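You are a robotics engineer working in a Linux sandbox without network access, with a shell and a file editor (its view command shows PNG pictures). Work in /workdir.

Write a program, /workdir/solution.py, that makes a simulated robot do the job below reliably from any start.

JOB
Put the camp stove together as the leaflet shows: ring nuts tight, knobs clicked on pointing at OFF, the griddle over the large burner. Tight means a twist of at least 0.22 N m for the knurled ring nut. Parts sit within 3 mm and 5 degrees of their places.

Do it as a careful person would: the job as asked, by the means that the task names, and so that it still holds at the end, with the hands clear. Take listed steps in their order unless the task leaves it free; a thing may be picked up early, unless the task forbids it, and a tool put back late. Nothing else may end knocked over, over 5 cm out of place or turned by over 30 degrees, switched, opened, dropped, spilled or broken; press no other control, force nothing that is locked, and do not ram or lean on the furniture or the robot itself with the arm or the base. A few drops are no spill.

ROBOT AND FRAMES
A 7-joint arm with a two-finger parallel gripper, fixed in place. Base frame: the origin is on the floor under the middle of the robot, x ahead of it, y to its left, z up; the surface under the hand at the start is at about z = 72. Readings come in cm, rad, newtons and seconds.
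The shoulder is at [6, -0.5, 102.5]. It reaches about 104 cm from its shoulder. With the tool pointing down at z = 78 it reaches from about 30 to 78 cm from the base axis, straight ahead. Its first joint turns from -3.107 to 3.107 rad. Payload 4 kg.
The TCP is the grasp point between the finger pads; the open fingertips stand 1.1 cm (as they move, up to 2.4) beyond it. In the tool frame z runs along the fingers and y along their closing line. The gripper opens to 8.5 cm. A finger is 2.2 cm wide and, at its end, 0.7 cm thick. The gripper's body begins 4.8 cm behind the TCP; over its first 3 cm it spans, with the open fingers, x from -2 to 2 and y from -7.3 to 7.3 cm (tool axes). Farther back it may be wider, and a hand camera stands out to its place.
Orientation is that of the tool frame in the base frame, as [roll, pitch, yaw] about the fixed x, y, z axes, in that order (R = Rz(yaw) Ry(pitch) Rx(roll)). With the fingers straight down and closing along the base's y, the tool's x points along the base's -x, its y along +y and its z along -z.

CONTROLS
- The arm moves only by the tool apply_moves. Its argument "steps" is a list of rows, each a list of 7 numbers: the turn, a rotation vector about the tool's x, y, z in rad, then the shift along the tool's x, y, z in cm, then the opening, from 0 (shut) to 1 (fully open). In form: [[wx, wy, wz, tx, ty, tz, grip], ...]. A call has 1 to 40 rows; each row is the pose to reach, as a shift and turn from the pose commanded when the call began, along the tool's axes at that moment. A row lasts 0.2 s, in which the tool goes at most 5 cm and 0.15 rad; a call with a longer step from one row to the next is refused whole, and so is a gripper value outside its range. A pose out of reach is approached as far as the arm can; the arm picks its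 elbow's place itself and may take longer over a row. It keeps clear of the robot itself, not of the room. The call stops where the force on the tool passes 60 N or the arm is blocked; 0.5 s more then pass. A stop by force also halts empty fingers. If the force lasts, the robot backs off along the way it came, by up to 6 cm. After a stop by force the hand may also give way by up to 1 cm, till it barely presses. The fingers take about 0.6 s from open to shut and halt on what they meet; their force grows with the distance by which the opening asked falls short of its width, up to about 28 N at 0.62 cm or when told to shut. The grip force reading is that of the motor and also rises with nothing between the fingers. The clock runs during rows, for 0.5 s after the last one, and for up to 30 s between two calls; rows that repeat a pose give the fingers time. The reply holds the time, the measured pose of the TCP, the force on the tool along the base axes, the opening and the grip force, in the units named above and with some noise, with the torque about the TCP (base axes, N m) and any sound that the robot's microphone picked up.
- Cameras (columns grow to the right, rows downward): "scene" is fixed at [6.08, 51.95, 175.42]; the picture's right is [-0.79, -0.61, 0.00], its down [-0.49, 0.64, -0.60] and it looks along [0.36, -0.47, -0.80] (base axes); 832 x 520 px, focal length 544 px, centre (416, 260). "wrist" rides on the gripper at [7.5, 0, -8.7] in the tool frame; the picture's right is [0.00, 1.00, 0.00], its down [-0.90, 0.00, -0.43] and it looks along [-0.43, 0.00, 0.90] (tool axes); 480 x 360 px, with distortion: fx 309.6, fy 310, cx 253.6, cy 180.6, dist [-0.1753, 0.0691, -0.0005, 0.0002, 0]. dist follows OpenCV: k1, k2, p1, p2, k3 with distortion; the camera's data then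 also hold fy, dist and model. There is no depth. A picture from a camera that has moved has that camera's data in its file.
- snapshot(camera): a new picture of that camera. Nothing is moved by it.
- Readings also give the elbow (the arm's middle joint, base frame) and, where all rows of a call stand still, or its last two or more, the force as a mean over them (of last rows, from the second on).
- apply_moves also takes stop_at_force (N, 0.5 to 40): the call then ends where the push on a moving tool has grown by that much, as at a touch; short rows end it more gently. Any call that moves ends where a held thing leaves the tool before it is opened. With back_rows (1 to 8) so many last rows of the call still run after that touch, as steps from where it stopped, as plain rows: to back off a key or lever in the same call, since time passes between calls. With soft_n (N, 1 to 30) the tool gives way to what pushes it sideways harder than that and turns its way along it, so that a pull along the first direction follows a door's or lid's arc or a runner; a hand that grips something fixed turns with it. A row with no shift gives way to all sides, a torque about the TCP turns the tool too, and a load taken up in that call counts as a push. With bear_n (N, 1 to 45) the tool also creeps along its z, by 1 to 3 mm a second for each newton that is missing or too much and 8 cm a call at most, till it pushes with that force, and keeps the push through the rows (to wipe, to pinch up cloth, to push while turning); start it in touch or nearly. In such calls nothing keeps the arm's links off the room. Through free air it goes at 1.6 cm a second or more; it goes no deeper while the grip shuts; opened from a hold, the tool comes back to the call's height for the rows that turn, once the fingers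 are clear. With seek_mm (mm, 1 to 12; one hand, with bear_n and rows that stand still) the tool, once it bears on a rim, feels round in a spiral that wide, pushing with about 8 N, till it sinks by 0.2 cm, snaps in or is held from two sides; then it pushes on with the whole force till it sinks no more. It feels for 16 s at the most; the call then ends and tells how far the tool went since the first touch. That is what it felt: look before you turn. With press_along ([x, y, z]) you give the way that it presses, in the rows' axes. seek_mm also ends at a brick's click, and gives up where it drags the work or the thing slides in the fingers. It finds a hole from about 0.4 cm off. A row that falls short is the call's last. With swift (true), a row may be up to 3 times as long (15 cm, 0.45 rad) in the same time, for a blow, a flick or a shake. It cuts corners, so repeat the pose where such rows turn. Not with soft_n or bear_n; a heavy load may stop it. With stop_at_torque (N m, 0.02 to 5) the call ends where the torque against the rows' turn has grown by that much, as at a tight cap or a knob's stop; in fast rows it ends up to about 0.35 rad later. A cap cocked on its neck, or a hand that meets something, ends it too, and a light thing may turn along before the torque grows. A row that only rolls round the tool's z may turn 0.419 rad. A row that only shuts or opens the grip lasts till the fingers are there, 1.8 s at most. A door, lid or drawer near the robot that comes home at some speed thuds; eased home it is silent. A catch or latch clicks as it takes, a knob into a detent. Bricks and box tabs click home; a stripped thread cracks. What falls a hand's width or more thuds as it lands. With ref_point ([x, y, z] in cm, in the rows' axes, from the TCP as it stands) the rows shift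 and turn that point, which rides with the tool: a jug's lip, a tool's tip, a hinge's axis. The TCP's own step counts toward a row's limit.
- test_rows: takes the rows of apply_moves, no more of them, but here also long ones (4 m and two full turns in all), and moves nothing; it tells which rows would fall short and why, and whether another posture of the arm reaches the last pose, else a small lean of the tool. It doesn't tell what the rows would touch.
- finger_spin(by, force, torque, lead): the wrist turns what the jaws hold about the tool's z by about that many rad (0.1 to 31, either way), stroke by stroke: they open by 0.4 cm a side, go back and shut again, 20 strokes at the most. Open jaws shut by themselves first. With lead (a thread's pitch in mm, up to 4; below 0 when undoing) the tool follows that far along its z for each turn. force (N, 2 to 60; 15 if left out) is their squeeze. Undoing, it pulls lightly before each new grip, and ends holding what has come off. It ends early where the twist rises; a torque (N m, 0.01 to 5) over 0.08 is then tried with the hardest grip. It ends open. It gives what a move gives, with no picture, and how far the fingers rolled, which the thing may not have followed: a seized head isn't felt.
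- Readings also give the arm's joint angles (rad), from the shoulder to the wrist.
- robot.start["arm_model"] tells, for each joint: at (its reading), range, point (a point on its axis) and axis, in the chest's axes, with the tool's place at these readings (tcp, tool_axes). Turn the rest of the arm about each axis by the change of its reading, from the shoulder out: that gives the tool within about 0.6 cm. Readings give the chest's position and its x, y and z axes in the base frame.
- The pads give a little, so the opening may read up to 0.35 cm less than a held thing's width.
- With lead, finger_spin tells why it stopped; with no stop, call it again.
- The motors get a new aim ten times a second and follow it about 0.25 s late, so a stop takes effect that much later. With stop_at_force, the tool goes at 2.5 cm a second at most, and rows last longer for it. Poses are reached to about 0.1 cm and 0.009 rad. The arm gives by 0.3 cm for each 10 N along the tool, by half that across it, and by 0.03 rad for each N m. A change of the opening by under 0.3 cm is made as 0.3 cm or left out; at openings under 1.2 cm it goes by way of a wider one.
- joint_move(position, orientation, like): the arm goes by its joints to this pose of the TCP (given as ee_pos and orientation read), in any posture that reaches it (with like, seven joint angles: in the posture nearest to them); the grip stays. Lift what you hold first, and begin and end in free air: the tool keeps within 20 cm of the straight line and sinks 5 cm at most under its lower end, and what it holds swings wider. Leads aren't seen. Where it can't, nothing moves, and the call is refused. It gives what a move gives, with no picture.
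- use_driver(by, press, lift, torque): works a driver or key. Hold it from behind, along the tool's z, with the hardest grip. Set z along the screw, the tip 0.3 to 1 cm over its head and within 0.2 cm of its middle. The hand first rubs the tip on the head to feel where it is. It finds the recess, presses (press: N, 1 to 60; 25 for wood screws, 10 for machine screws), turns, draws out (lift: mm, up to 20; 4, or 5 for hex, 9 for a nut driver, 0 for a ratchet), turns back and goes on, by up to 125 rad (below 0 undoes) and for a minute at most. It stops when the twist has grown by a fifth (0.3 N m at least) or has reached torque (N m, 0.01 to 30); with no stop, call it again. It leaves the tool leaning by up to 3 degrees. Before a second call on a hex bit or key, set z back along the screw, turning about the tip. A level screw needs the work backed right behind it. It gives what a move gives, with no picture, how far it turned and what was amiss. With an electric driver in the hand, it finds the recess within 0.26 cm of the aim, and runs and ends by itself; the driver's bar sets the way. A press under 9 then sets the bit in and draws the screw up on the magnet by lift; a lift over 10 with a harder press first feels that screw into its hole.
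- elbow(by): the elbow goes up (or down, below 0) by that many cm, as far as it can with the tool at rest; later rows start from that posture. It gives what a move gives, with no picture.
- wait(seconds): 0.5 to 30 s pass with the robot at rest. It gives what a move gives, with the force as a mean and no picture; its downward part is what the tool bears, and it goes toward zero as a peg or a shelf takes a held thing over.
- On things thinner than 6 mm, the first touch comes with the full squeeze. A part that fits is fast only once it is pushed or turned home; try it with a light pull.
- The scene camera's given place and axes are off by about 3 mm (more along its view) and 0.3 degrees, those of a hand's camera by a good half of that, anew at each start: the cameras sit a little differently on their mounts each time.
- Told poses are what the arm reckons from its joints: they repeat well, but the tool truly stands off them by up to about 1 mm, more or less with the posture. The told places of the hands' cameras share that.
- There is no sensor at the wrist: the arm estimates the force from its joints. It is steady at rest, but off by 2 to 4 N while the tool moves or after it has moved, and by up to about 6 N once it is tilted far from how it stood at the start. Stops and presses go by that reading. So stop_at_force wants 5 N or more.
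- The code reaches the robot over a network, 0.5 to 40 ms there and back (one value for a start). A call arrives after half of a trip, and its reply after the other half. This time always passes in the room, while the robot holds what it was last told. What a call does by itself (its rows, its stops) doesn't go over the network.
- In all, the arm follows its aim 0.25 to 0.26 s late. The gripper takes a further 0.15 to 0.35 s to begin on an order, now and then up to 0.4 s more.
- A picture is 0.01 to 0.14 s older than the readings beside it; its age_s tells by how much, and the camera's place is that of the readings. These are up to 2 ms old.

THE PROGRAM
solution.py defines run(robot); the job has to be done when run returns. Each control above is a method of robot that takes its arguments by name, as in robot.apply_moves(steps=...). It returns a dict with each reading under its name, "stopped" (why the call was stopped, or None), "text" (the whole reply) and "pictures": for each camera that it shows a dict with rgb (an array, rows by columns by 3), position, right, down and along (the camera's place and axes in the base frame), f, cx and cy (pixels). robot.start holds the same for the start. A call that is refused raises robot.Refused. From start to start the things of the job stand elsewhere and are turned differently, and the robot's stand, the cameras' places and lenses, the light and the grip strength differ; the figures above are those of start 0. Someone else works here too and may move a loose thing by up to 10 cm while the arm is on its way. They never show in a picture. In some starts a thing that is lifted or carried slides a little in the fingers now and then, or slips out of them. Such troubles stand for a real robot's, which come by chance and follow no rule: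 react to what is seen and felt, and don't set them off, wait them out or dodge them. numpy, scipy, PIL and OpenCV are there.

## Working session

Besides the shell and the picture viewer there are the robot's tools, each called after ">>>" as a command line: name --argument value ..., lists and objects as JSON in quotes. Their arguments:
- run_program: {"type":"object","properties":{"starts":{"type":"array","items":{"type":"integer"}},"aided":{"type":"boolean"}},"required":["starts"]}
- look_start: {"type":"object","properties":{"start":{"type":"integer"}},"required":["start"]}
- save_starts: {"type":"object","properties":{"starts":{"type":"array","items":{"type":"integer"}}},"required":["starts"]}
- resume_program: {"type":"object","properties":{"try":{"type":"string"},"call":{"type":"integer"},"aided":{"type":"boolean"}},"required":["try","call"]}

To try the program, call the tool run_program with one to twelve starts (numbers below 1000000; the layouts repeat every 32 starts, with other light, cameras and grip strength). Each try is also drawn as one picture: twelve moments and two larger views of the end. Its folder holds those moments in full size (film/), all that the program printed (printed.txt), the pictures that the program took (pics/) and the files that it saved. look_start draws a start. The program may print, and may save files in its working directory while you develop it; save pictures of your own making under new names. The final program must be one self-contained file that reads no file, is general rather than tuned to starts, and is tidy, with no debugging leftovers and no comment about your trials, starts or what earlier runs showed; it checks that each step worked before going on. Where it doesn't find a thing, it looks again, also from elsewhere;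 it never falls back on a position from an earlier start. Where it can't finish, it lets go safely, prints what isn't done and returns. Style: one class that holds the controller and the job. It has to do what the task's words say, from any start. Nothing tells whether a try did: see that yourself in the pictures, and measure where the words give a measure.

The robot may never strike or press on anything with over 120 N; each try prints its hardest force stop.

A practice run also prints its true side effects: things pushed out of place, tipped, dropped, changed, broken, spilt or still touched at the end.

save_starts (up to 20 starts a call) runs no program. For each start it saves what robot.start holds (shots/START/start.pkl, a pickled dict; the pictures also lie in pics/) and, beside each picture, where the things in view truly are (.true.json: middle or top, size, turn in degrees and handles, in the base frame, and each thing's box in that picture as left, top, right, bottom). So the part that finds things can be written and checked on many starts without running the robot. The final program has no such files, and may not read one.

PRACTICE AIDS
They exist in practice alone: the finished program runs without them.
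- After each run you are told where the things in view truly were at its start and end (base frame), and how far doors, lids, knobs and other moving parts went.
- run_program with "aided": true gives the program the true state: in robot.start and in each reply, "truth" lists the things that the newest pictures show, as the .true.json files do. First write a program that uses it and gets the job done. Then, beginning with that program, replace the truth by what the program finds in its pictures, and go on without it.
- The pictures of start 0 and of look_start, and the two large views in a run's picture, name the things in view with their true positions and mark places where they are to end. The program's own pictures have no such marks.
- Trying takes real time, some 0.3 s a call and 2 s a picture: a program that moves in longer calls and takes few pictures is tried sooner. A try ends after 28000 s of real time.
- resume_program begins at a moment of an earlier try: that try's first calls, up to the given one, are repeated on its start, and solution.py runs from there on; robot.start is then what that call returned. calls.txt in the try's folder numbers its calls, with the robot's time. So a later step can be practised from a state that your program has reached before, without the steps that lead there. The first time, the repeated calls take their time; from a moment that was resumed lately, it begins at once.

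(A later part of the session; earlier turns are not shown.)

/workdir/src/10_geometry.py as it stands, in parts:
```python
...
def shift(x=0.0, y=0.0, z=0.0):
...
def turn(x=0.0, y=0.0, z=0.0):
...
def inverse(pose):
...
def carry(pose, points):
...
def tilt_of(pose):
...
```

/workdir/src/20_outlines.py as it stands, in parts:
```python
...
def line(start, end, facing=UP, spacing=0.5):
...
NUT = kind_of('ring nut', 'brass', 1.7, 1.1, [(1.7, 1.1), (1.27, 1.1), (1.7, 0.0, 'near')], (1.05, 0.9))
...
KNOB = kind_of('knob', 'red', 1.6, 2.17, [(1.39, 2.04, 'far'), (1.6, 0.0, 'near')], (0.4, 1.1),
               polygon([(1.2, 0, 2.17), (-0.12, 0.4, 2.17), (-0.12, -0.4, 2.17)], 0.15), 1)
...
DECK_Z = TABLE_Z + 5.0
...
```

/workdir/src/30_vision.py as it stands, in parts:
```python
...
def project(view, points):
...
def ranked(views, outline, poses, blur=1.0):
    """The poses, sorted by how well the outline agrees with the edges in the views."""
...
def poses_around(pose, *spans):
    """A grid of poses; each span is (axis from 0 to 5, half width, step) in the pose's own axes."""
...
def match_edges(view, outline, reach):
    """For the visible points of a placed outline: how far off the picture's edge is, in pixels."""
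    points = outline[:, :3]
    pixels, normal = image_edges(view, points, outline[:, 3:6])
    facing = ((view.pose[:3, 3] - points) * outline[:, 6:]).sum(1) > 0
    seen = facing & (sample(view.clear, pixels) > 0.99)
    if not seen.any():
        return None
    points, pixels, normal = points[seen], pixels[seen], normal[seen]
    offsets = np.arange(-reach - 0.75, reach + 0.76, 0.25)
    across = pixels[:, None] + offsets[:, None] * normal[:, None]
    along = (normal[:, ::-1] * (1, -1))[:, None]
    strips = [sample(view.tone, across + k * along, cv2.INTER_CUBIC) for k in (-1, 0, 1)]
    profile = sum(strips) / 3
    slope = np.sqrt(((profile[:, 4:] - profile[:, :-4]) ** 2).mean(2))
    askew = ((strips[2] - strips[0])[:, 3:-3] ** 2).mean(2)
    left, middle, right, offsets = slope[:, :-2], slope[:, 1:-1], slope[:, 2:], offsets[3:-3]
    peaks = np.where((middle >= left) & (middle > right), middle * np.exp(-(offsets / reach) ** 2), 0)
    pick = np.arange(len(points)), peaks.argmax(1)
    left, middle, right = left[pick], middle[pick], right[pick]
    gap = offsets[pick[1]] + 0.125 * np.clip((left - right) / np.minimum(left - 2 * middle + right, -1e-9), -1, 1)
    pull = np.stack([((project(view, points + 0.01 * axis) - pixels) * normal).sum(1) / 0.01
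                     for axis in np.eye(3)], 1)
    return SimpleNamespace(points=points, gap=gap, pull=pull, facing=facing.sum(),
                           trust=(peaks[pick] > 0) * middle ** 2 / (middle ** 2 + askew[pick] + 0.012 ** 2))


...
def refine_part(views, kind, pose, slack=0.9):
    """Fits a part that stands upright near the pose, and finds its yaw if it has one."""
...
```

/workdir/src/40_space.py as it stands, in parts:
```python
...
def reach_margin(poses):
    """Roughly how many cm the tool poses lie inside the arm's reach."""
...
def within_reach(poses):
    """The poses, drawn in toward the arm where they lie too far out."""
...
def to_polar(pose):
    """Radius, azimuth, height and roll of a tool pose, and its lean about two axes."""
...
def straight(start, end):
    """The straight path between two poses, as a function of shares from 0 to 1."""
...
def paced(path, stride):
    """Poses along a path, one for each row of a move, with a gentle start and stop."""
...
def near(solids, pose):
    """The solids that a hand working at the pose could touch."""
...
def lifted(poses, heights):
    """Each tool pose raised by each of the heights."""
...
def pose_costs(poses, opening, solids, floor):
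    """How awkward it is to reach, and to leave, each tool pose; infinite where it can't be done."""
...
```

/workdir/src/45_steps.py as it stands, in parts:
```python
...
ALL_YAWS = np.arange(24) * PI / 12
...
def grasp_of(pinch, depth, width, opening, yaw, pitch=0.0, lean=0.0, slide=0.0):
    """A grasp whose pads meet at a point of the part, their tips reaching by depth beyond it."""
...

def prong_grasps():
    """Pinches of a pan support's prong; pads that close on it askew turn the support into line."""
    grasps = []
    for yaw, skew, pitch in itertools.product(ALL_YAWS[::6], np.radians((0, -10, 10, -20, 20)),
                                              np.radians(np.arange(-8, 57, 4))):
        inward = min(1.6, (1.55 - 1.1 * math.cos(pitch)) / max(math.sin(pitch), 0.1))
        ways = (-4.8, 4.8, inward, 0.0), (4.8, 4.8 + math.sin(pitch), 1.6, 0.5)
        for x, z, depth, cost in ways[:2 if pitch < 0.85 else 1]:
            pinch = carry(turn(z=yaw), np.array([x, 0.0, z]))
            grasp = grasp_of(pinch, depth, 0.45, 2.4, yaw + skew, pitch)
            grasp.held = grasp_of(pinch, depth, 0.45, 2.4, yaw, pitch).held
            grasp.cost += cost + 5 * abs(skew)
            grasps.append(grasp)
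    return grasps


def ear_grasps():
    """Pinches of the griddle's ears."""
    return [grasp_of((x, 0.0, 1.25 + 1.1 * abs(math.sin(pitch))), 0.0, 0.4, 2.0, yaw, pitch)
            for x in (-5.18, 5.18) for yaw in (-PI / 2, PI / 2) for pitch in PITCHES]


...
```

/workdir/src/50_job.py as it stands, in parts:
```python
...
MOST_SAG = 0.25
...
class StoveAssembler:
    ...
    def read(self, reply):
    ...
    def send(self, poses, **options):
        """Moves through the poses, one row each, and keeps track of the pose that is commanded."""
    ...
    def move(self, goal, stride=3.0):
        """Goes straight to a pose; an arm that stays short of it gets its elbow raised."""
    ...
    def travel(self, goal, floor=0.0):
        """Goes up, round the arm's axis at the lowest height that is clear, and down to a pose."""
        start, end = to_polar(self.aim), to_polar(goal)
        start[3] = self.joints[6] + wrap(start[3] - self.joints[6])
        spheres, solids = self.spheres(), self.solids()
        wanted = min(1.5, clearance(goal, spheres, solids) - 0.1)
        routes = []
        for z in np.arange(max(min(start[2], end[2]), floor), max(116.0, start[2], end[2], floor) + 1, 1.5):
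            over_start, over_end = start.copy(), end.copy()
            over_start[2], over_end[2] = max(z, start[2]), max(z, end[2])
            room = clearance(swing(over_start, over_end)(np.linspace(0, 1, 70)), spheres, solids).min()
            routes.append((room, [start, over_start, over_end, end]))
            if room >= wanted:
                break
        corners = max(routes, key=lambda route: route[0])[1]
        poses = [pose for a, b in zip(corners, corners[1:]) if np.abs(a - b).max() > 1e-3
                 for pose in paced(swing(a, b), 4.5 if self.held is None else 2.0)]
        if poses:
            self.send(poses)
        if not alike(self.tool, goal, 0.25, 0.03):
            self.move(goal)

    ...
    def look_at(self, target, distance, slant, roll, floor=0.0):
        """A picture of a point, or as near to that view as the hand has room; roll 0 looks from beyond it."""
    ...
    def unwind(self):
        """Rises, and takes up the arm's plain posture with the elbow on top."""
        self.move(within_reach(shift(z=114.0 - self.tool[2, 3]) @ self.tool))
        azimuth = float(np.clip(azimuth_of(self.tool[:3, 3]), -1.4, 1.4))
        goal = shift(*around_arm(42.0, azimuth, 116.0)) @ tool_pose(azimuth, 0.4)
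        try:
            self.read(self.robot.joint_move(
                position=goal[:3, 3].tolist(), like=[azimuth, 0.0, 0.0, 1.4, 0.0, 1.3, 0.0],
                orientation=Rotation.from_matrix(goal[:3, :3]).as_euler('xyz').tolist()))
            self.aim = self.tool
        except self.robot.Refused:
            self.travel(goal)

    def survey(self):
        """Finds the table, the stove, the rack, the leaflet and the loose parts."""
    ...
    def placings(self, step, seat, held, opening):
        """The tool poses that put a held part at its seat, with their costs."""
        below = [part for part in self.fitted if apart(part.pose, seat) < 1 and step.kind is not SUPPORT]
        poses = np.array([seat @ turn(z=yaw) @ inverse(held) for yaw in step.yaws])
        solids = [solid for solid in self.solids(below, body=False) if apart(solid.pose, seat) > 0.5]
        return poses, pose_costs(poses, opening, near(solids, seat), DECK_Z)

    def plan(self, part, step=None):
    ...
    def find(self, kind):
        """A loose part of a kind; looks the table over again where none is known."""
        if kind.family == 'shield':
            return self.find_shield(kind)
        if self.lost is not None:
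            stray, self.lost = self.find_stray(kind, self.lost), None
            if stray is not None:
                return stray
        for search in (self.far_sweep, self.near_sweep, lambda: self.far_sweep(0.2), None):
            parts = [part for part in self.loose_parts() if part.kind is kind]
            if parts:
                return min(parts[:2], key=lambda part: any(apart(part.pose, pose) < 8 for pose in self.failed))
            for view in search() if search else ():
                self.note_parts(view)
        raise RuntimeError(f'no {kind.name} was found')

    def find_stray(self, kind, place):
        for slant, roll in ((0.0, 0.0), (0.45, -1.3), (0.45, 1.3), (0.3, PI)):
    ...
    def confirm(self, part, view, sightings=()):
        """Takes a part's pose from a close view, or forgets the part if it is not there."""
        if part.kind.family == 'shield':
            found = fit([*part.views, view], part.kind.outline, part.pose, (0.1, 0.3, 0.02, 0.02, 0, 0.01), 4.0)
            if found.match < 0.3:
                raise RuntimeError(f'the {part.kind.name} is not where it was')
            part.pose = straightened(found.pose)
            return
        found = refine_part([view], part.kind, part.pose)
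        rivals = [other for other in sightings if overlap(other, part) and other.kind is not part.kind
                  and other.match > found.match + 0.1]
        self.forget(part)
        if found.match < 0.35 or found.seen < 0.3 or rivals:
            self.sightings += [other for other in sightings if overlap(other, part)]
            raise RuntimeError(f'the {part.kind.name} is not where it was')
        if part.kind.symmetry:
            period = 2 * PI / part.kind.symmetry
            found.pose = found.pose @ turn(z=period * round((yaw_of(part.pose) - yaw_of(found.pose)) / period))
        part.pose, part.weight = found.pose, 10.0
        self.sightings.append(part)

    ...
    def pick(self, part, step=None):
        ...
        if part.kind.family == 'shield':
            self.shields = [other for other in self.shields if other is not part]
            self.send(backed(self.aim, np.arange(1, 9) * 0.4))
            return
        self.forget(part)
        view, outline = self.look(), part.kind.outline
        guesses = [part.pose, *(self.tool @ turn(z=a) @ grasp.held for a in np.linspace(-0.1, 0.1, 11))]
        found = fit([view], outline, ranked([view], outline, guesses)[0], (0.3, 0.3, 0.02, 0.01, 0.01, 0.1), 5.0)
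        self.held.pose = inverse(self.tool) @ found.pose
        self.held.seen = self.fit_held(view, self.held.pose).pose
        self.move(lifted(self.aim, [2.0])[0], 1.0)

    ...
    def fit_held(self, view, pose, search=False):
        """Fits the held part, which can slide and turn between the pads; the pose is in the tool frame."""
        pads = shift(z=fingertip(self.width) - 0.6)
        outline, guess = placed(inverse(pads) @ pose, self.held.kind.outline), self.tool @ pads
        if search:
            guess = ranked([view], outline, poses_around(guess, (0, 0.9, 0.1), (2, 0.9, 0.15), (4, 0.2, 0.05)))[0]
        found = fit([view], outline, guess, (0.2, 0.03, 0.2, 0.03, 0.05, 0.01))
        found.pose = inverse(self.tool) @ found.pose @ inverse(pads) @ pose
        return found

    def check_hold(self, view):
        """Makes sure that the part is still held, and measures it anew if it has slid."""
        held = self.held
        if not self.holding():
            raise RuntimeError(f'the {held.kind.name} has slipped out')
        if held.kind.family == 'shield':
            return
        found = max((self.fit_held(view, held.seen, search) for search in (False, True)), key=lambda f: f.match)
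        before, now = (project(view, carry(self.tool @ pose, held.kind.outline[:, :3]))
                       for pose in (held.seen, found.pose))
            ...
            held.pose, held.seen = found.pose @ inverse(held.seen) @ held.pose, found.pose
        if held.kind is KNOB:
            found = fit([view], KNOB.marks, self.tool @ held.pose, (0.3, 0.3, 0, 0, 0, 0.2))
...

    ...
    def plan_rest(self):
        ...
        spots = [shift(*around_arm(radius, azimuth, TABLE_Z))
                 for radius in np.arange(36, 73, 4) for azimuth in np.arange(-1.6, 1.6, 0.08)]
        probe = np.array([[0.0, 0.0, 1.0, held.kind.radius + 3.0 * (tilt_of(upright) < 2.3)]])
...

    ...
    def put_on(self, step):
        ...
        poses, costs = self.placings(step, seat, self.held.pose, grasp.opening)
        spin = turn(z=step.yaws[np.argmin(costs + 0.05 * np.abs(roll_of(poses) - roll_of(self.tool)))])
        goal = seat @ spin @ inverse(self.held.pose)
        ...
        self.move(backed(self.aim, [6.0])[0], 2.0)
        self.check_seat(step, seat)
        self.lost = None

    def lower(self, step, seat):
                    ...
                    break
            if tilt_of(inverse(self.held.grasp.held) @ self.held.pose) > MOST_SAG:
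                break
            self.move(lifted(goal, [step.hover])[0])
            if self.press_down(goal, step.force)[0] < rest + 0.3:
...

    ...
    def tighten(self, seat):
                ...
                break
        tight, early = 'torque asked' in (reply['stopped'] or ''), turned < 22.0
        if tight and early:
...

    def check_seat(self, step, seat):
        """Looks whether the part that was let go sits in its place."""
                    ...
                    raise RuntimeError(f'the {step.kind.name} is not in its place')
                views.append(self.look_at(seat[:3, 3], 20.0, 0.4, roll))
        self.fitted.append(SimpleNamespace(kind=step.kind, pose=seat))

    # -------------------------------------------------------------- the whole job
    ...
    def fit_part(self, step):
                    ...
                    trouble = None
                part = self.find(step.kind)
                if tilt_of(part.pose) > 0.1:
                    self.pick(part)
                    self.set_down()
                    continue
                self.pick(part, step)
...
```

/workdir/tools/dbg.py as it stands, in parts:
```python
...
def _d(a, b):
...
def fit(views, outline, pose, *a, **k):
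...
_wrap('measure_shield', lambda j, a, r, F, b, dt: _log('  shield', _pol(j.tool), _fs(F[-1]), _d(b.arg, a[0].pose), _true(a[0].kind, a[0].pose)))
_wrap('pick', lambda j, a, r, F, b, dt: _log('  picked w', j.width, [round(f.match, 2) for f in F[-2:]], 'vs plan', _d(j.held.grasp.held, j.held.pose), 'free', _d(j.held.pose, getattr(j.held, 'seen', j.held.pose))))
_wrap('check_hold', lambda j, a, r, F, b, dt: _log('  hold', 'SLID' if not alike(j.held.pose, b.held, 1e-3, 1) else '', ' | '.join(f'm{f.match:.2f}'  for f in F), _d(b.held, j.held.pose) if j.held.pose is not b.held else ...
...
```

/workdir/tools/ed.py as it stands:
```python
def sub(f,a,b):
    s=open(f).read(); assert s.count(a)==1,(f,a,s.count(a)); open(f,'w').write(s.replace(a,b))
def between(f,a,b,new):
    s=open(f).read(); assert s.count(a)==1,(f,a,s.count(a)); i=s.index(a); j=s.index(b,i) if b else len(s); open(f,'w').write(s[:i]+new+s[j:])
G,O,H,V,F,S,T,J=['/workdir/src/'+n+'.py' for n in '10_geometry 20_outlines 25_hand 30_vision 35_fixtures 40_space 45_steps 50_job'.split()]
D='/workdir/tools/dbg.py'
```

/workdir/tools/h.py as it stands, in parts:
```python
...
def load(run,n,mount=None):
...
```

```bash
cd /workdir; python3 - <<'E'
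import pickle,numpy as np,glob
np.set_printoptions(precision=2,suppress=True,linewidth=200)
for r in sorted(glob.glob('runs/01[18]*/meta.pkl')):
    m=pickle.load(open(r,'rb'))
    if 'calls' not in m: continue
    q=np.array([x[5] for x in m['calls'] if x[0]<(230 if '018' in r else 999) and x[5] is not None and 'tighten' not in x[2]])
    print(r,q.min(0),q.max(0))
E
cat > tmp/e1.py <<'E'
exec(open('/workdir/tools/ed.py').read())
between(T,'def prong_grasps():','def ear_grasps','''def prong_grasps():
    """Pinches of a pan support's prong; pads that close on it askew turn the support into line."""
    grasps = []
    for yaw, skew, pitch in itertools.product(ALL_YAWS[::6], np.radians((0, -10, 10, -20, 20)),
                                              np.radians(np.arange(-8, 57, 4))):
        ways = (-4.25, 5.5, 0.0), (4.25 + 0.2 * math.sin(pitch), 5.5 + 0.4 * math.sin(pitch), 0.5)
        for x, z, cost in ways[:2 if pitch < 0.85 else 1]:
            pinch = carry(turn(z=yaw), np.array([x, 0.0, z]))
            grasp = grasp_of(pinch, 0.0, 0.45, 2.4, yaw + skew, pitch)
            grasp.held = grasp_of(pinch, 0.0, 0.45, 2.4, yaw, pitch).held
            grasp.cost += cost + 5 * abs(skew)
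            grasps.append(grasp)
    return grasps


''')
sub(J,'''        return poses, pose_costs(poses, opening, near(solids, seat), DECK_Z)
''','''        margin = reach_margin(shift(z=step.hover + 0.5) @ poses)
        cramped = np.where(margin < 0, np.inf, 0.06 * np.maximum(5 - margin, 0) ** 2)
        return poses, pose_costs(poses, opening, near(solids, seat), DECK_Z) + cramped
''')
sub(J,'''        found = refine_part([view], part.kind, part.pose)
        rivals''','''        found = refine_part([view], part.kind, part.pose)
        if found.seen < 0.3:
            return
        rivals''')
sub(J,"if found.match < 0.35 or found.seen < 0.3 or rivals:","if found.match < 0.3 or rivals:")
sub(J,'''        self.held.pose = inverse(self.tool) @ found.pose
        self.held.seen = self.fit_held(view, self.held.pose).pose
''','''        if found.match > 0.3 and found.seen > 0.3:
            self.held.pose = inverse(self.tool) @ found.pose
        self.held.seen = self.fit_held(view, self.held.pose)
''')
between(J,'''            guess = ranked([view], outline, poses_around(guess, (0, 0.9''','''        found.pose = inverse(self.tool) @ found.pose @ inverse(pads)''','''            spans = (0, 0.9, 0.1), (1, 0.12, 0.12), (2, 0.9, 0.15), (4, 0.2, 0.05)
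            guess = ranked([view], outline, poses_around(guess, *spans))[0]
        found = fit([view], outline, guess, (0.2, 0.08, 0.2, 0.03, 0.05, 0.01))
''')
between(J,'''        found = max((self.fit_held(view, held.seen''','''        if held.kind is KNOB:''','''        seen = held.seen
        found = max((self.fit_held(view, seen.pose, search) for search in (False, True)), key=lambda f: f.match)
        before, now = (project(view, carry(self.tool @ pose, held.kind.outline[:, :3]))
                       for pose in (seen.pose, found.pose))
        trusted = found.match > max(0.35, 0.6 * seen.match) and found.seen > 0.3
        if trusted and np.linalg.norm(now - before, axis=1).mean() > 2.5:
            held.pose, held.seen = found.pose @ inverse(seen.pose) @ held.pose, found
        if tilt_of(inverse(held.grasp.held) @ held.pose) > MOST_SAG:
            raise RuntimeError(f'the {held.kind.name} has turned in the fingers')
''')
sub(J,'''            if tilt_of(inverse(self.held.grasp.held) @ self.held.pose) > MOST_SAG:
                break
''','')
sub(J,'''        spin = turn(z=step.yaws[''','''        if np.isinf(costs.min()):
            raise RuntimeError(f'the {kind.name} cannot be put on as it is held')
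        spin = turn(z=step.yaws[''')
sub(J,'''        self.check_seat(step, seat)
        self.lost = None
''','''        if kind is not NUT and kind is not KNOB:
            self.check_seat(step, seat)
        self.fitted.append(SimpleNamespace(kind=kind, pose=seat))
        self.lost = None
''')
sub(J,'''                views.append(self.look_at(seat[:3, 3], 20.0, 0.4, roll))
        self.fitted.append(SimpleNamespace(kind=step.kind, pose=seat))
''','''                views.append(self.look_at(seat[:3, 3], 20.0, 0.4, roll))
''')
sub(J,"turned < 22.0","turned < 26.0")
sub(J,"for radius in np.arange(36, 73, 4) for azimuth in np.arange(-1.6, 1.6, 0.08)]","for radius in np.arange(44, 73, 4) for azimuth in np.arange(-1.3, 1.31, 0.08)]")
sub(J,'''        raise RuntimeError(f'no {kind.name} was found')

    def find_stray''','''        return None

    def find_stray''')
sub(J,'''        raise RuntimeError(f'no {kind.name} was found')

    def measure_shield''','''        return None

    def measure_shield''')
sub(J,'''                part = self.find(step.kind)
''','''                part = self.find(step.kind)
                if part is None:
                    trouble = f'no {step.kind.name} was found'
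                    break
''')
sub(J,'''        start, end = to_polar(self.aim), to_polar(goal)
''','''        if self.held is None and (self.joints[5] < 0 or max(abs(self.joints[2]), abs(self.joints[4])) > 2.0):
            self.unwind()
        start, end = to_polar(self.aim), to_polar(goal)
''')
sub(J,'''        self.move(within_reach(shift(z=114.0 - self.tool[2, 3]) @ self.tool))
        azimuth''','''        self.send(paced(straight(self.aim, lifted(self.aim, [114.0 - self.aim[2, 3]])[0]), 3.0))
        azimuth''')
sub(J,'''        try:
            self.read(self.robot.joint_move(
                position=goal[:3, 3].tolist(), like=[azimuth, 0.0, 0.0, 1.4, 0.0, 1.3, 0.0],
                orientation=Rotation.from_matrix(goal[:3, :3]).as_euler('xyz').tolist()))
            self.aim = self.tool
        except self.robot.Refused:
            self.travel(goal)
''','''        with contextlib.suppress(self.robot.Refused):
            self.read(self.robot.joint_move(
                position=goal[:3, 3].tolist(), like=[azimuth, 0.0, 0.0, 1.4, 0.0, 1.3, 0.0],
                orientation=Rotation.from_matrix(goal[:3, :3]).as_euler('xyz').tolist()))
            self.aim = self.tool
''')
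sub(D,"_d(j.held.pose, getattr(j.held, 'seen', j.held.pose))","_d(j.held.pose, getattr(j.held, 'seen', j.held).pose)")
E
python3 tmp/e1.py; time python3 tools/t10.py
```

```text
runs/018_start32/meta.pkl [-1.74 -0.04 -0.83  0.76 -0.52  0.14 -2.77] [1.22 1.23 1.01 2.38 0.69 1.75 1.86]
runs/018_start36/meta.pkl [-1.76 -0.03 -0.8   0.35 -0.44  0.31 -2.37] [1.77 1.32 0.72 1.99 0.5  1.9  2.5 ]
runs/018_start40/meta.pkl [-1.49 -0.03 -0.5   0.56 -0.74  0.31 -2.17] [1.72 1.26 0.81 2.2  0.26 1.85 2.02]
runs/018_start41/meta.pkl [-1.51 -0.04 -0.5   0.43 -0.73  0.31 -1.58] [1.71 1.28 0.81 2.21 0.33 1.92 2.07]
runs/018_start51/meta.pkl [-1.71 -0.03 -0.63  0.36 -0.56  0.39 -2.64] [0.89 1.4  0.92 2.05 0.4  1.94 2.48]
runs/018_start57/meta.pkl [-1.47 -0.04 -0.52  0.83 -0.95 -0.2  -1.59] [1.71 1.1  0.81 2.28 0.35 1.86 2.04]
4 pan support r86 roll 0.6 [ -0. -36.] cost grasp 2.9 pick 0.3 place 0.1
4 pan support r86 roll -0.4 [ -0. -32.] cost grasp 1.4 pick 0.3 place 0.2
4 long wind shield r74 roll 1.5 [-5. -0.] cost grasp 2.6 pick 0.5 place 0.1
8 drip bowl r79 roll -0.1 [ 21. -12.] cost grasp 1.4 pick 1.8 place 0.0
11 drip bowl r78 roll -0.4 [21. -6.] cost grasp 0.7 pick 1.1 place 0.0
19 drip bowl r83 roll -0.1 [-20. -25.] cost grasp 2.7 pick 0.3 place 0.2
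25 long wind shield r74 roll -1.4 [ 5. -0.] cost grasp 2.6 pick 0.4 place 0.1
27 short wind shield r53 roll -1.6 [-0. -0.] cost grasp 0.0 pick 1.0 place 0.0
real	1m48.845s
user	1m46.184s
sys	0m1.671s
```

```bash
cd /workdir; python3 - <<'E'
exec(open('/workdir/tools/ed.py').read())
sub(J,"self.joints[5] < 0 or","self.joints[5] < -0.4 or")
E
python3 tools/build.py dbg
```

```text
(no output)
```

>>> run_program --starts '[100,104,115,123]'

```text
start 100: the program ran to its end; ended at 871 s after 316 calls; force stops 0; side effects: stove rest tipped; picture: runs/020_start100/film.png
truly, at the start (base frame, cm): camp stove body middle [42.1, 42.1, 75.9], turned -45.0 degrees; drip bowl middle [75.9, 1.3, 72.7], turned 97.0 degrees; large burner cup middle [36.3, 27.4, 73.2], turned 140.0 degrees; large flame ring middle [55.6, 9.7, 72.7], turned -115.0 degrees; large burner top middle [12.2, 71.9, 72.6], turned 90.0 degrees; pan support middle [56.9, 67.3, 75.3], turned -128.0 degrees; drip bowl middle [81.8, 20.8, 72.7], turned 5.0 degrees; small burner cup middle [67.7, 43.0, 73.2], turned -79.0 degrees; small flame ring middle [57.6, 20.7, 72.7], turned -70.0 degrees; small burner top middle [66.7, 34.6, 72.6], turned 146.0 degrees; pan support middle [48.3, 81.1, 75.3], turned 85.0 degrees; short wind shield middle [46.1, 59.1, 78.0], turned -45.0 degrees; short wind shield middle [56.6, 48.7, 78.0], turned -45.0 degrees; long wind shield middle [54.3, 56.9, 78.0], turned -45.0 degrees; pitta griddle middle [26.7, 65.9, 73.8], turned 62.0 degrees; knurled ring nut middle [49.5, 19.6, 72.5], turned 78.0 degrees
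truly, at the end (base frame, cm): camp stove body middle [42.2, 42.1, 75.9], turned -45.0 degrees; drip bowl middle [37.9, 47.9, 77.7], turned 36.0 degrees; pan support middle [37.9, 48.0, 80.3], turned 45.0 degrees; long wind shield middle [52.1, 53.2, 77.9], turned -45.0 degrees; pitta griddle middle [26.7, 65.9, 73.8], turned 62.0 degrees; control knob middle [63.8, 7.1, 73.1], turned 140.0 degrees; control knob middle [12.6, 53.2, 73.1], turned 180.0 degrees
Stopped, because no pan support was found. Not fitted: pan support, knob, knob, griddle, short wind shield, short wind shield, long wind shield
243 s10 MISHAP in put_on/lower : the arm fell short of a pose
fitted 11, 1 notes

start 104: the program ran to its end; ended at 150 s after 84 calls; force stops 0; side effects: none; picture: runs/020_start104/film.png
truly, at the start (base frame, cm): camp stove body middle [35.1, 42.1, 75.9], turned -45.0 degrees; drip bowl middle [60.0, 58.7, 72.7], turned 4.0 degrees; large burner cup middle [62.0, 11.0, 73.2], turned -180.0 degrees; large flame ring middle [45.3, 13.1, 72.7], turned -167.0 degrees; large burner top middle [7.5, 69.4, 72.6], turned 128.0 degrees; pan support middle [49.3, 72.7, 75.3], turned 47.0 degrees; drip bowl middle [67.6, 24.1, 72.7], turned -146.0 degrees; small burner cup middle [31.6, 23.1, 73.2], turned -95.0 degrees; small flame ring middle [55.3, 16.7, 72.7], turned -14.0 degrees; small burner top middle [61.5, 40.0, 72.6], turned 95.0 degrees; pan support middle [31.0, 74.7, 75.3], turned 106.0 degrees; short wind shield middle [41.7, 57.0, 78.0], turned -46.0 degrees; short wind shield middle [51.9, 46.3, 78.0], turned -46.0 degrees; long wind shield middle [49.8, 54.5, 78.0], turned -46.0 degrees; pitta griddle middle [15.3,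 57.5, 73.8], turned 110.0 degrees; knurled ring nut middle [49.6, 23.3, 72.5], turned -31.0 degrees
truly, at the end (base frame, cm): camp stove body middle [35.1, 42.1, 75.9], turned -45.0 degrees; drip bowl middle [60.0, 58.7, 72.7], turned 4.0 degrees; large burner cup middle [62.0, 11.0, 73.2], turned -180.0 degrees; large flame ring middle [45.3, 13.1, 72.7], turned -167.0 degrees; large burner top middle [7.5, 69.4, 72.6], turned 128.0 degrees; pan support middle [49.3, 72.7, 75.3], turned 47.0 degrees; drip bowl middle [30.6, 47.9, 77.7], turned -116.0 degrees; small burner cup middle [31.6, 23.1, 73.2], turned -95.0 degrees; small flame ring middle [55.3, 16.7, 72.7], turned -14.0 degrees; small burner top middle [61.5, 40.0, 72.6], turned 95.0 degrees; pan support middle [31.0, 74.7, 75.3], turned 106.0 degrees; short wind shield middle [41.7, 57.0, 78.0], turned -46.0 degrees; short wind shield middle [51.9, 46.3, 78.0], turned -46.0 degrees; long wind shield middle [49.8, 54.5, 78.0], turned -46.0 degrees; pitta griddle middle [15.3, 57.5, 73.8], turned 110.0 degrees; knurled ring nut middle [49.6, 23.3, 72.5], turned -31.0 degrees
Stopped, because there is no way to take the drip bowl. Not fitted: drip bowl, ring nut, ring nut, large burner cup, small burner cup, large flame ring, small flame ring, large burner top, small burner top, pan support, pan support, knob, knob, griddle, short wind shield, short wind shield, long wind shield
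59 s1 MISHAP in pick/plan : there is no way to take the drip bowl
61 s1 MISHAP in pick/plan : there is no way to take the drip bowl
62 s1 MISHAP in pick/plan : there is no way to take the drip bowl
64 s1 MISHAP in pick/plan : there is no way to take the drip bowl
65 s1 MISHAP in pick/plan : there is no way to take the drip bowl
fitted 1, 16 notes

start 115: the program ran to its end; ended at 1110 s after 443 calls; force stops 0; side effects: none; picture: runs/020_start115/film.png
truly, at the start (base frame, cm): camp stove body middle [59.6, 10.0, 75.9], turned -89.0 degrees; drip bowl middle [88.0, 13.7, 72.7], turned -69.0 degrees; large burner cup middle [43.5, 11.8, 73.2], turned -37.0 degrees; large flame ring middle [48.1, -17.5, 72.7], turned 23.0 degrees; large burner top middle [50.1, 58.2, 72.6], turned -154.0 degrees; pan support middle [84.7, 33.7, 75.3], turned -101.0 degrees; drip bowl middle [75.4, -24.5, 72.7], turned -15.0 degrees; small burner cup middle [60.2, -17.9, 73.2], turned -75.0 degrees; small flame ring middle [66.0, -24.0, 72.7], turned -90.0 degrees; small burner top middle [49.7, -26.0, 72.6], turned -165.0 degrees; pan support middle [73.4, 53.7, 75.3], turned 101.0 degrees; short wind shield middle [74.2, 10.5, 78.0], turned -90.0 degrees; short wind shield middle [74.1, -4.3, 78.0], turned -90.0 degrees; long wind shield middle [78.4, 3.1, 78.0], turned -90.0 degrees; pitta griddle middle [57.9, 34.7, 73.8], turned 15.0 degrees; knurled ring nut middle [45.0, -4.2, 72.5], turned -107.0 degrees
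truly, at the end (base frame, cm): camp stove body middle [59.6, 10.0, 75.9], turned -89.0 degrees; drip bowl middle [60.6, 2.9, 77.7], turned -99.0 degrees; pan support middle [60.6, 2.8, 80.3], turned -89.0 degrees; drip bowl middle [60.5, 17.2, 77.7], turned 32.0 degrees; small burner cup middle [60.7, 2.8, 79.8], turned -54.0 degrees; small burner top middle [60.7, 2.8, 82.0], turned -134.0 degrees; pan support middle [60.5, 17.2, 80.3], turned 0.0 degrees; short wind shield middle [60.8, 24.0, 82.0], turned 1.0 degrees; short wind shield middle [61.2, -3.9, 82.0], turned 1.0 degrees; long wind shield middle [67.8, 10.2, 82.0], turned -89.0 degrees; pitta griddle middle [60.5, 17.3, 84.7], turned 91.0 degrees; knurled ring nut middle [60.6, 2.8, 77.8], turned -119.0 degrees; control knob middle [51.3, 13.9, 78.4], turned -89.0 degrees; control knob middle [51.4, 5.9, 78.4], turned -89.0 degrees; slotted shield stand middle [76.8, 3.1, 73.4], turned -91.0 degrees
51 s0 MISHAP in put_on : a move was stopped: stopped in row 8: the held thing left the tool; the commanded pose is n
69 s0 MISHAP in pick : a move was stopped: stopped in row 5: the held thing left the tool; the commanded pose is now
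fitted 18, 2 notes

start 123: the program ran to its end; ended at 1057 s after 443 calls; force stops 0; side effects: none; picture: runs/020_start123/film.png
truly, at the start (base frame, cm): camp stove body middle [44.7, 5.6, 75.9], turned -90.0 degrees; drip bowl middle [62.6, -17.6, 72.7], turned 50.0 degrees; large burner cup middle [34.8, -37.8, 73.2], turned -18.0 degrees; large flame ring middle [30.2, -22.9, 72.7], turned 108.0 degrees; large burner top middle [28.3, 27.0, 72.6], turned 12.0 degrees; pan support middle [73.6, 2.8, 75.3], turned -90.0 degrees; drip bowl middle [58.3, -38.0, 72.7], turned -42.0 degrees; small burner cup middle [37.6, -17.2, 73.2], turned -175.0 degrees; small flame ring middle [52.2, -26.8, 72.7], turned 52.0 degrees; small burner top middle [41.4, -44.9, 72.6], turned -170.0 degrees; pan support middle [62.3, 27.0, 75.3], turned -1.0 degrees; short wind shield middle [59.1, 13.0, 78.0], turned -91.0 degrees; short wind shield middle [59.0, -1.8, 78.0], turned -91.0 degrees; long wind shield middle [63.2, 5.6, 78.0], turned -91.0 degrees; pitta griddle middle [40.8, 29.3, 73.8], turned -101.0 degrees; knurled ring nut middle [30.0, -9.8, 72.5], turned -45.0 degrees
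truly, at the end (base frame, cm): camp stove body middle [44.7, 5.6, 75.9], turned -90.0 degrees; pan support middle [45.7, 12.7, 80.3], turned 0.0 degrees; short wind shield middle [58.6, 13.1, 78.0], turned -91.0 degrees; long wind shield middle [62.8, 5.6, 78.0], turned -91.0 degrees; pitta griddle middle [45.7, 12.5, 84.7], turned -90.0 degrees
Stopped, because no griddle was found. Not fitted: griddle, short wind shield, short wind shield, long wind shield
145 s5 MISHAP in pick/confirm : the small burner cup is not where it was
279 s10 MISHAP in put_on/lower/check_hold : the pan support has turned in the fingers
392 s14 MISHAP in put_on/check_seat : the griddle is not in its place
fitted 14, 3 notes
```

```bash
cd /workdir; sed -n '/STEP 10/,$p' runs/020_start100/log.txt | cut -c1-200 | head -30; echo; sed -n '/STEP 1 /,$p' runs/020_start104/log.txt | cut -c1-200 | head -5; echo;  sed -n '/STEP 0 /,/STEP 1 /p' runs/020_start115/log.txt | grep -v plan | cut -c1-200; echo; sed -n '/STEP 10/,/STEP 11/p;/STEP 14/,$p' runs/020_start123/log.txt | grep -v " plan" | cut -c1-250
```

```text
[ 227  714.1] STEP 10 pan support
[ 227  714.1]   plan r87 az54 roll0.56 lean[ -0. -36.] room 2.80 cpu 0.2
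[ 229  716.7]   confirm m0.61 s0.59 [-0.15 -0.25  0.  ] [ 0.   0.  -0.4] 
[ 229  716.7]   plan r87 az54 roll0.56 lean[ -0. -36.] room 2.52 cpu 0.2
[ 231  718.9]   confirm m0.37 s0.42 [0.08 0.92 0.  ] [ 0.  0. -0.] 
[ 236  724.8]   picked w 0.49 [0.26, 0.33] vs plan [-0. -0.  0.] [ 0. -0. -0.] free [ 0.04 -0.21  0.07] [-1.3 -0.3 -0.1]
[ 238  730.5]   hold  m0.25 | m0.27  w 0.49 
[ 238  730.5]   follow r59 az54 roll-0.94 lean[ -0. -36.] m0.45 s0.54 [0.1  0.12 0.  ] [ 0.   0.  -0.1] | m0.44 s0.05 [-0.03 -0.03  0.  ] [ 0.  0. -0.]
[ 241  735.6] OUT OF REACH put_on/lower [40.01, 47.8, 86.01] [1.381, 0.75, 0.229, 1.602, 0.66, 0.717, -1.717]
[ 243  737.4] MISHAP in put_on/lower : the arm fell short of a pose | []
[ 243  737.4]    last None F [0.4, 0.8, -2.7] T [-0.29, -0.05, -0.02] w 0.49 miss [0.25 0.06 0.86] [ 0.5 -0.3 -0.1] q [1.368, 0.733, 0.244, 1.607, 0.681, 0.686, -1.71]
[ 247  748.8]   press 6.0 gap 1.40 xy [ 0.16 -0.49] stopped [0.4, -1.2, -0.5]
[ 257  770.5]   plan r87 az64 roll-0.42 lean[ -0. -36.] room 3.95 cpu 0.1
[ 259  776.0]   confirm m0.56 s1.00 [ 0.01 -0.17  0.  ] [ 0.   0.  -0.1] 
[ 259  776.0]   plan r86 az64 roll-0.42 lean[ -0. -36.] room 3.82 cpu 0.1
[ 261  777.9]   confirm m0.43 s0.90 [ 0.05 -0.02  0.  ] [0. 0. 0.] 
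[ 266  784.5]   picked w 0.49 [0.59, 0.59] vs plan [-0.17 -0.05 -0.09] [-0.  -0.3 -0.3] free [-0.01 -0.    0.04] [-0. -0. -0.]
[ 268  791.3]   hold  m0.52 | m0.52  w 0.49 
[ 268  791.3]   follow r55 az61 roll-1.07 lean[  0. -36.] m0.57 s0.79 [ 0.09  0.09 -0.01] [0. 0. 0.] | m0.78 s0.79 [0.13 0.11 0.  ] [ 0.  0. -0.]
[ 270  793.5]   hold  m0.52 | m0.51  w 0.49 
[ 272  798.9]   press 6.0 gap 0.00 xy [-0.04  0.  ] stopped [-0.5, 0.0, -1.2]
[ 275  801.7]   seat m0.63 s1.00 [0.07 0.05 0.06] [ 0.2 -0.5  0. ] 
[ 275  801.7] STEP 11 pan support
[ 316  871.2] END fitted 11 cpu 62

[  59  110.2] STEP 1 drip bowl
[  59  110.2] MISHAP in pick/plan : there is no way to take the drip bowl | []
[  59  110.2]    last None F [1.4, 0.8, -3.1] T [-0.05, 0.04, -0.06] w 1.28 miss [-0.01 -0.02 -0.02] [-0.   0.1  0. ] q [1.653, 0.623, 0.304, 1.794, 0.354, 0.651, 0.035]
[  61  115.0]   confirm m0.87 s0.79 [0.04 0.06 0.  ] [0. 0. 0.] 
[  61  115.0] MISHAP in pick/plan : there is no way to take the drip bowl | []

[  41   68.0] STEP 0 drip bowl
[  43   85.8]   confirm m0.81 s0.99 [ 0.11 -0.    0.  ] [0. 0. 0.] 
[  45   88.4]   confirm m0.77 s0.86 [ 0. -0.  0.] [0. 0. 0.] 
[  51   96.3] SLIP drip bowl tool [71.13, -22.58, 86.98] since grip 3.9 moved [-0.08  0.   12.23]
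[  51   96.3] STOP apply_moves stopped in row 8: the held thing left the tool; the commanded pose is now the measured one w 0.0 F [1.1, 2.0, -0.7]
[  51   96.3] MISHAP in put_on : a move was stopped: stopped in row 8: the held thing left the tool; the commanded pose is now the measured one | []
[  51   96.3]    last stopped in row 8: the held thing left the tool; the commanded pose is now the measured one F [1.1, 2.0, -0.7] T [-0.57, 0.29, -0.4] w 0.0 miss [-21.05  34.84  13.95] [ -0.2   4.7
[  62  117.0]   confirm m0.90 s0.99 [0.01 0.04 0.  ] [0. 0. 0.] 
[  64  119.7]   confirm m0.87 s0.86 [ 0.03 -0.02  0.  ] [0. 0. 0.] 
[  69  125.3] SLIP drip bowl tool [72.69, -19.44, 76.84] since grip 1.6 moved [ 0.02 -0.01  2.04]
[  69  125.3] STOP apply_moves stopped in row 5: the held thing left the tool; the commanded pose is now the measured one w 0.0 F [-1.2, 0.9, -0.8]
[  69  125.3] MISHAP in pick : a move was stopped: stopped in row 5: the held thing left the tool; the commanded pose is now the measured one | ['m0.86 s0.68 [-0.03  0.03 -0.  ] [ 0.1 -0.2 -0. ]', 'm0
[  69  125.3]    last stopped in row 5: the held thing left the tool; the commanded pose is now the measured one F [-1.2, 0.9, -0.8] T [-0.34, -0.19, -0.3] w 0.0 miss [ 0.03  0.01 -0.06] [ 0.1  0.1 -0
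[  80  144.6]   confirm m0.90 s0.98 [0.01 0.03 0.  ] [0. 0. 0.] 
[  82  147.2]   confirm m0.89 s0.85 [0.04 0.02 0.  ] [0. 0. 0.] 
[  89  159.9]   hold  m0.86 | m0.86  w 0.43 
[  89  159.9]   follow r51 az19 roll0.70 lean[-22.  -1.] m0.73 s0.44 [ 0.01  0.01 -0.01] [ 0.   0.  -0.1] | m0.91 s1.00 [-0.03  0.01  0.  ] [ 0.  0. -0.]
[  91  161.7]   hold  m0.56 | m0.81  w 0.43 
[  93  166.8]   press 6.0 gap 0.00 xy [0.01 0.02] stopped [0.2, 1.7, -0.2]
[  96  169.9]   seat m0.85 s0.90 [ 0.01 -0.07  0.01] [-0.3  0.1 -0. ] 
[  96  169.9] STEP 1 drip bowl

[ 266  765.4] STEP 10 pan support
[ 268  768.2]   confirm m0.59 s0.98 [0.06 0.1  0.  ] [0. 0. 0.] 
[ 270  770.9]   confirm m0.51 s0.93 [-0.    0.04  0.  ] [0.  0.  0.1] 
[ 277  782.6]   hold SLID m0.26 | m0.48 [-0.04 -1.3  -0.73] [-12.3   0.6  -0.3] w 0.47 
[ 277  782.6]   follow r38 az15 roll0.52 lean[0. 0.] m0.53 s0.68 [ 0.1  -0.02 -0.01] [ 0.   0.  -0.4] | m0.58 s1.00 [0.09 0.06 0.  ] [0. 0. 0.]
[ 279  784.6] MISHAP in put_on/lower/check_hold : the pan support has turned in the fingers | ['m0.26 s0.83 [-50.18 -22.62  67.79] [ -5.2  -6.1 -45.9]', 'm0.52 s0.80 [-40.26 -23.36  73.92] [-17.2   5.7 -45.2]']
[ 279  784.6]    last None F [0.8, 0.0, -2.1] T [-0.05, 0.31, 0.03] w 0.47 miss [-0.02  0.03  0.03] [-0.4  0.1  0.1] q [-0.038, 0.312, -0.241, 2.173, -0.073, 0.482, 0.665]
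[ 282  796.9]   press 6.0 gap 1.95 xy [0.01 0.06] stopped [1.0, -0.3, -4.7]
[ 294  819.3]   confirm m0.58 s1.00 [0.11 0.07 0.  ] [ 0.   0.  -0.1] 
[ 296  822.0]   confirm m0.55 s0.93 [-0.01 -0.02  0.  ] [0. 0. 0.] 
[ 303  833.0]   hold SLID m0.26 | m0.48 [-1.33  0.07 -0.75] [ 0.5 12.8 -0.2] w 0.47 
[ 303  833.0]   follow r38 az15 roll0.52 lean[ 0. -0.] m0.55 s0.68 [ 0.1   0.01 -0.01] [ 0.   0.  -0.4] | m0.58 s1.00 [0.1  0.08 0.  ] [0. 0. 0.]
[ 305  835.3]   hold  m0.64 | m0.64  w 0.47 
[ 307  840.5]   press 6.0 gap 0.20 xy [ 0.03 -0.  ] stopped [1.9, -0.4, -2.5]
[ 310  843.4]   seat m0.51 s0.99 [-0.02  0.   -0.03] [ 0.3  0.2 -0. ] 
[ 310  843.4] STEP 11 pan support
[ 370  935.6] STEP 14 griddle
[ 372  939.1]   confirm m0.52 s0.91 [0.01 0.14 0.  ] [ 0.   0.  -0.8] 
[ 374  941.0]   confirm m0.42 s0.77 [0.01 0.22 0.  ] [ 0.   0.  -2.5] 
[ 381  951.4]   hold  m0.21 | m0.71  w 0.39 
[ 381  951.4]   follow r37 az20 roll1.22 lean[0. 0.] m0.87 s0.44 [ 0.07  0.03 -0.  ] [0. 0. 0.]
[ 383  953.4]   hold  m0.22 | m0.70  w 0.39 
[ 385  957.6]   press 6.0 gap 0.05 xy [-0.01  0.06] stopped [1.3, 1.5, -2.5]
[ 392  970.5] MISHAP in put_on/check_seat : the griddle is not in its place | ['m0.68 s0.87 [ 0.05 -0.35  0.03] [-0.1  0.  -0.2]', 'm0.64 s0.87 [ 0.05 -0.35  0.02] [-0.2 -0.1 -0.1]']
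[ 392  970.5]    last None F [1.2, -1.2, 0.3] T [0.25, 0.12, -0.04] w 2.0 miss [-0.06 -0.03  0.03] [ 0.1 -0.   0.1] q [-0.213, 0.494, -0.723, 1.784, 0.335, 0.984, 0.977]
[ 443 1057.2] END fitted 14 cpu 92
```

```bash
cd /workdir; python3 tools/v.py 4 0.95 020_start100:229,231,235,238 020_start123:270,274,277,279 020_start123:374,378,381,383
```

```text
(no output)
```

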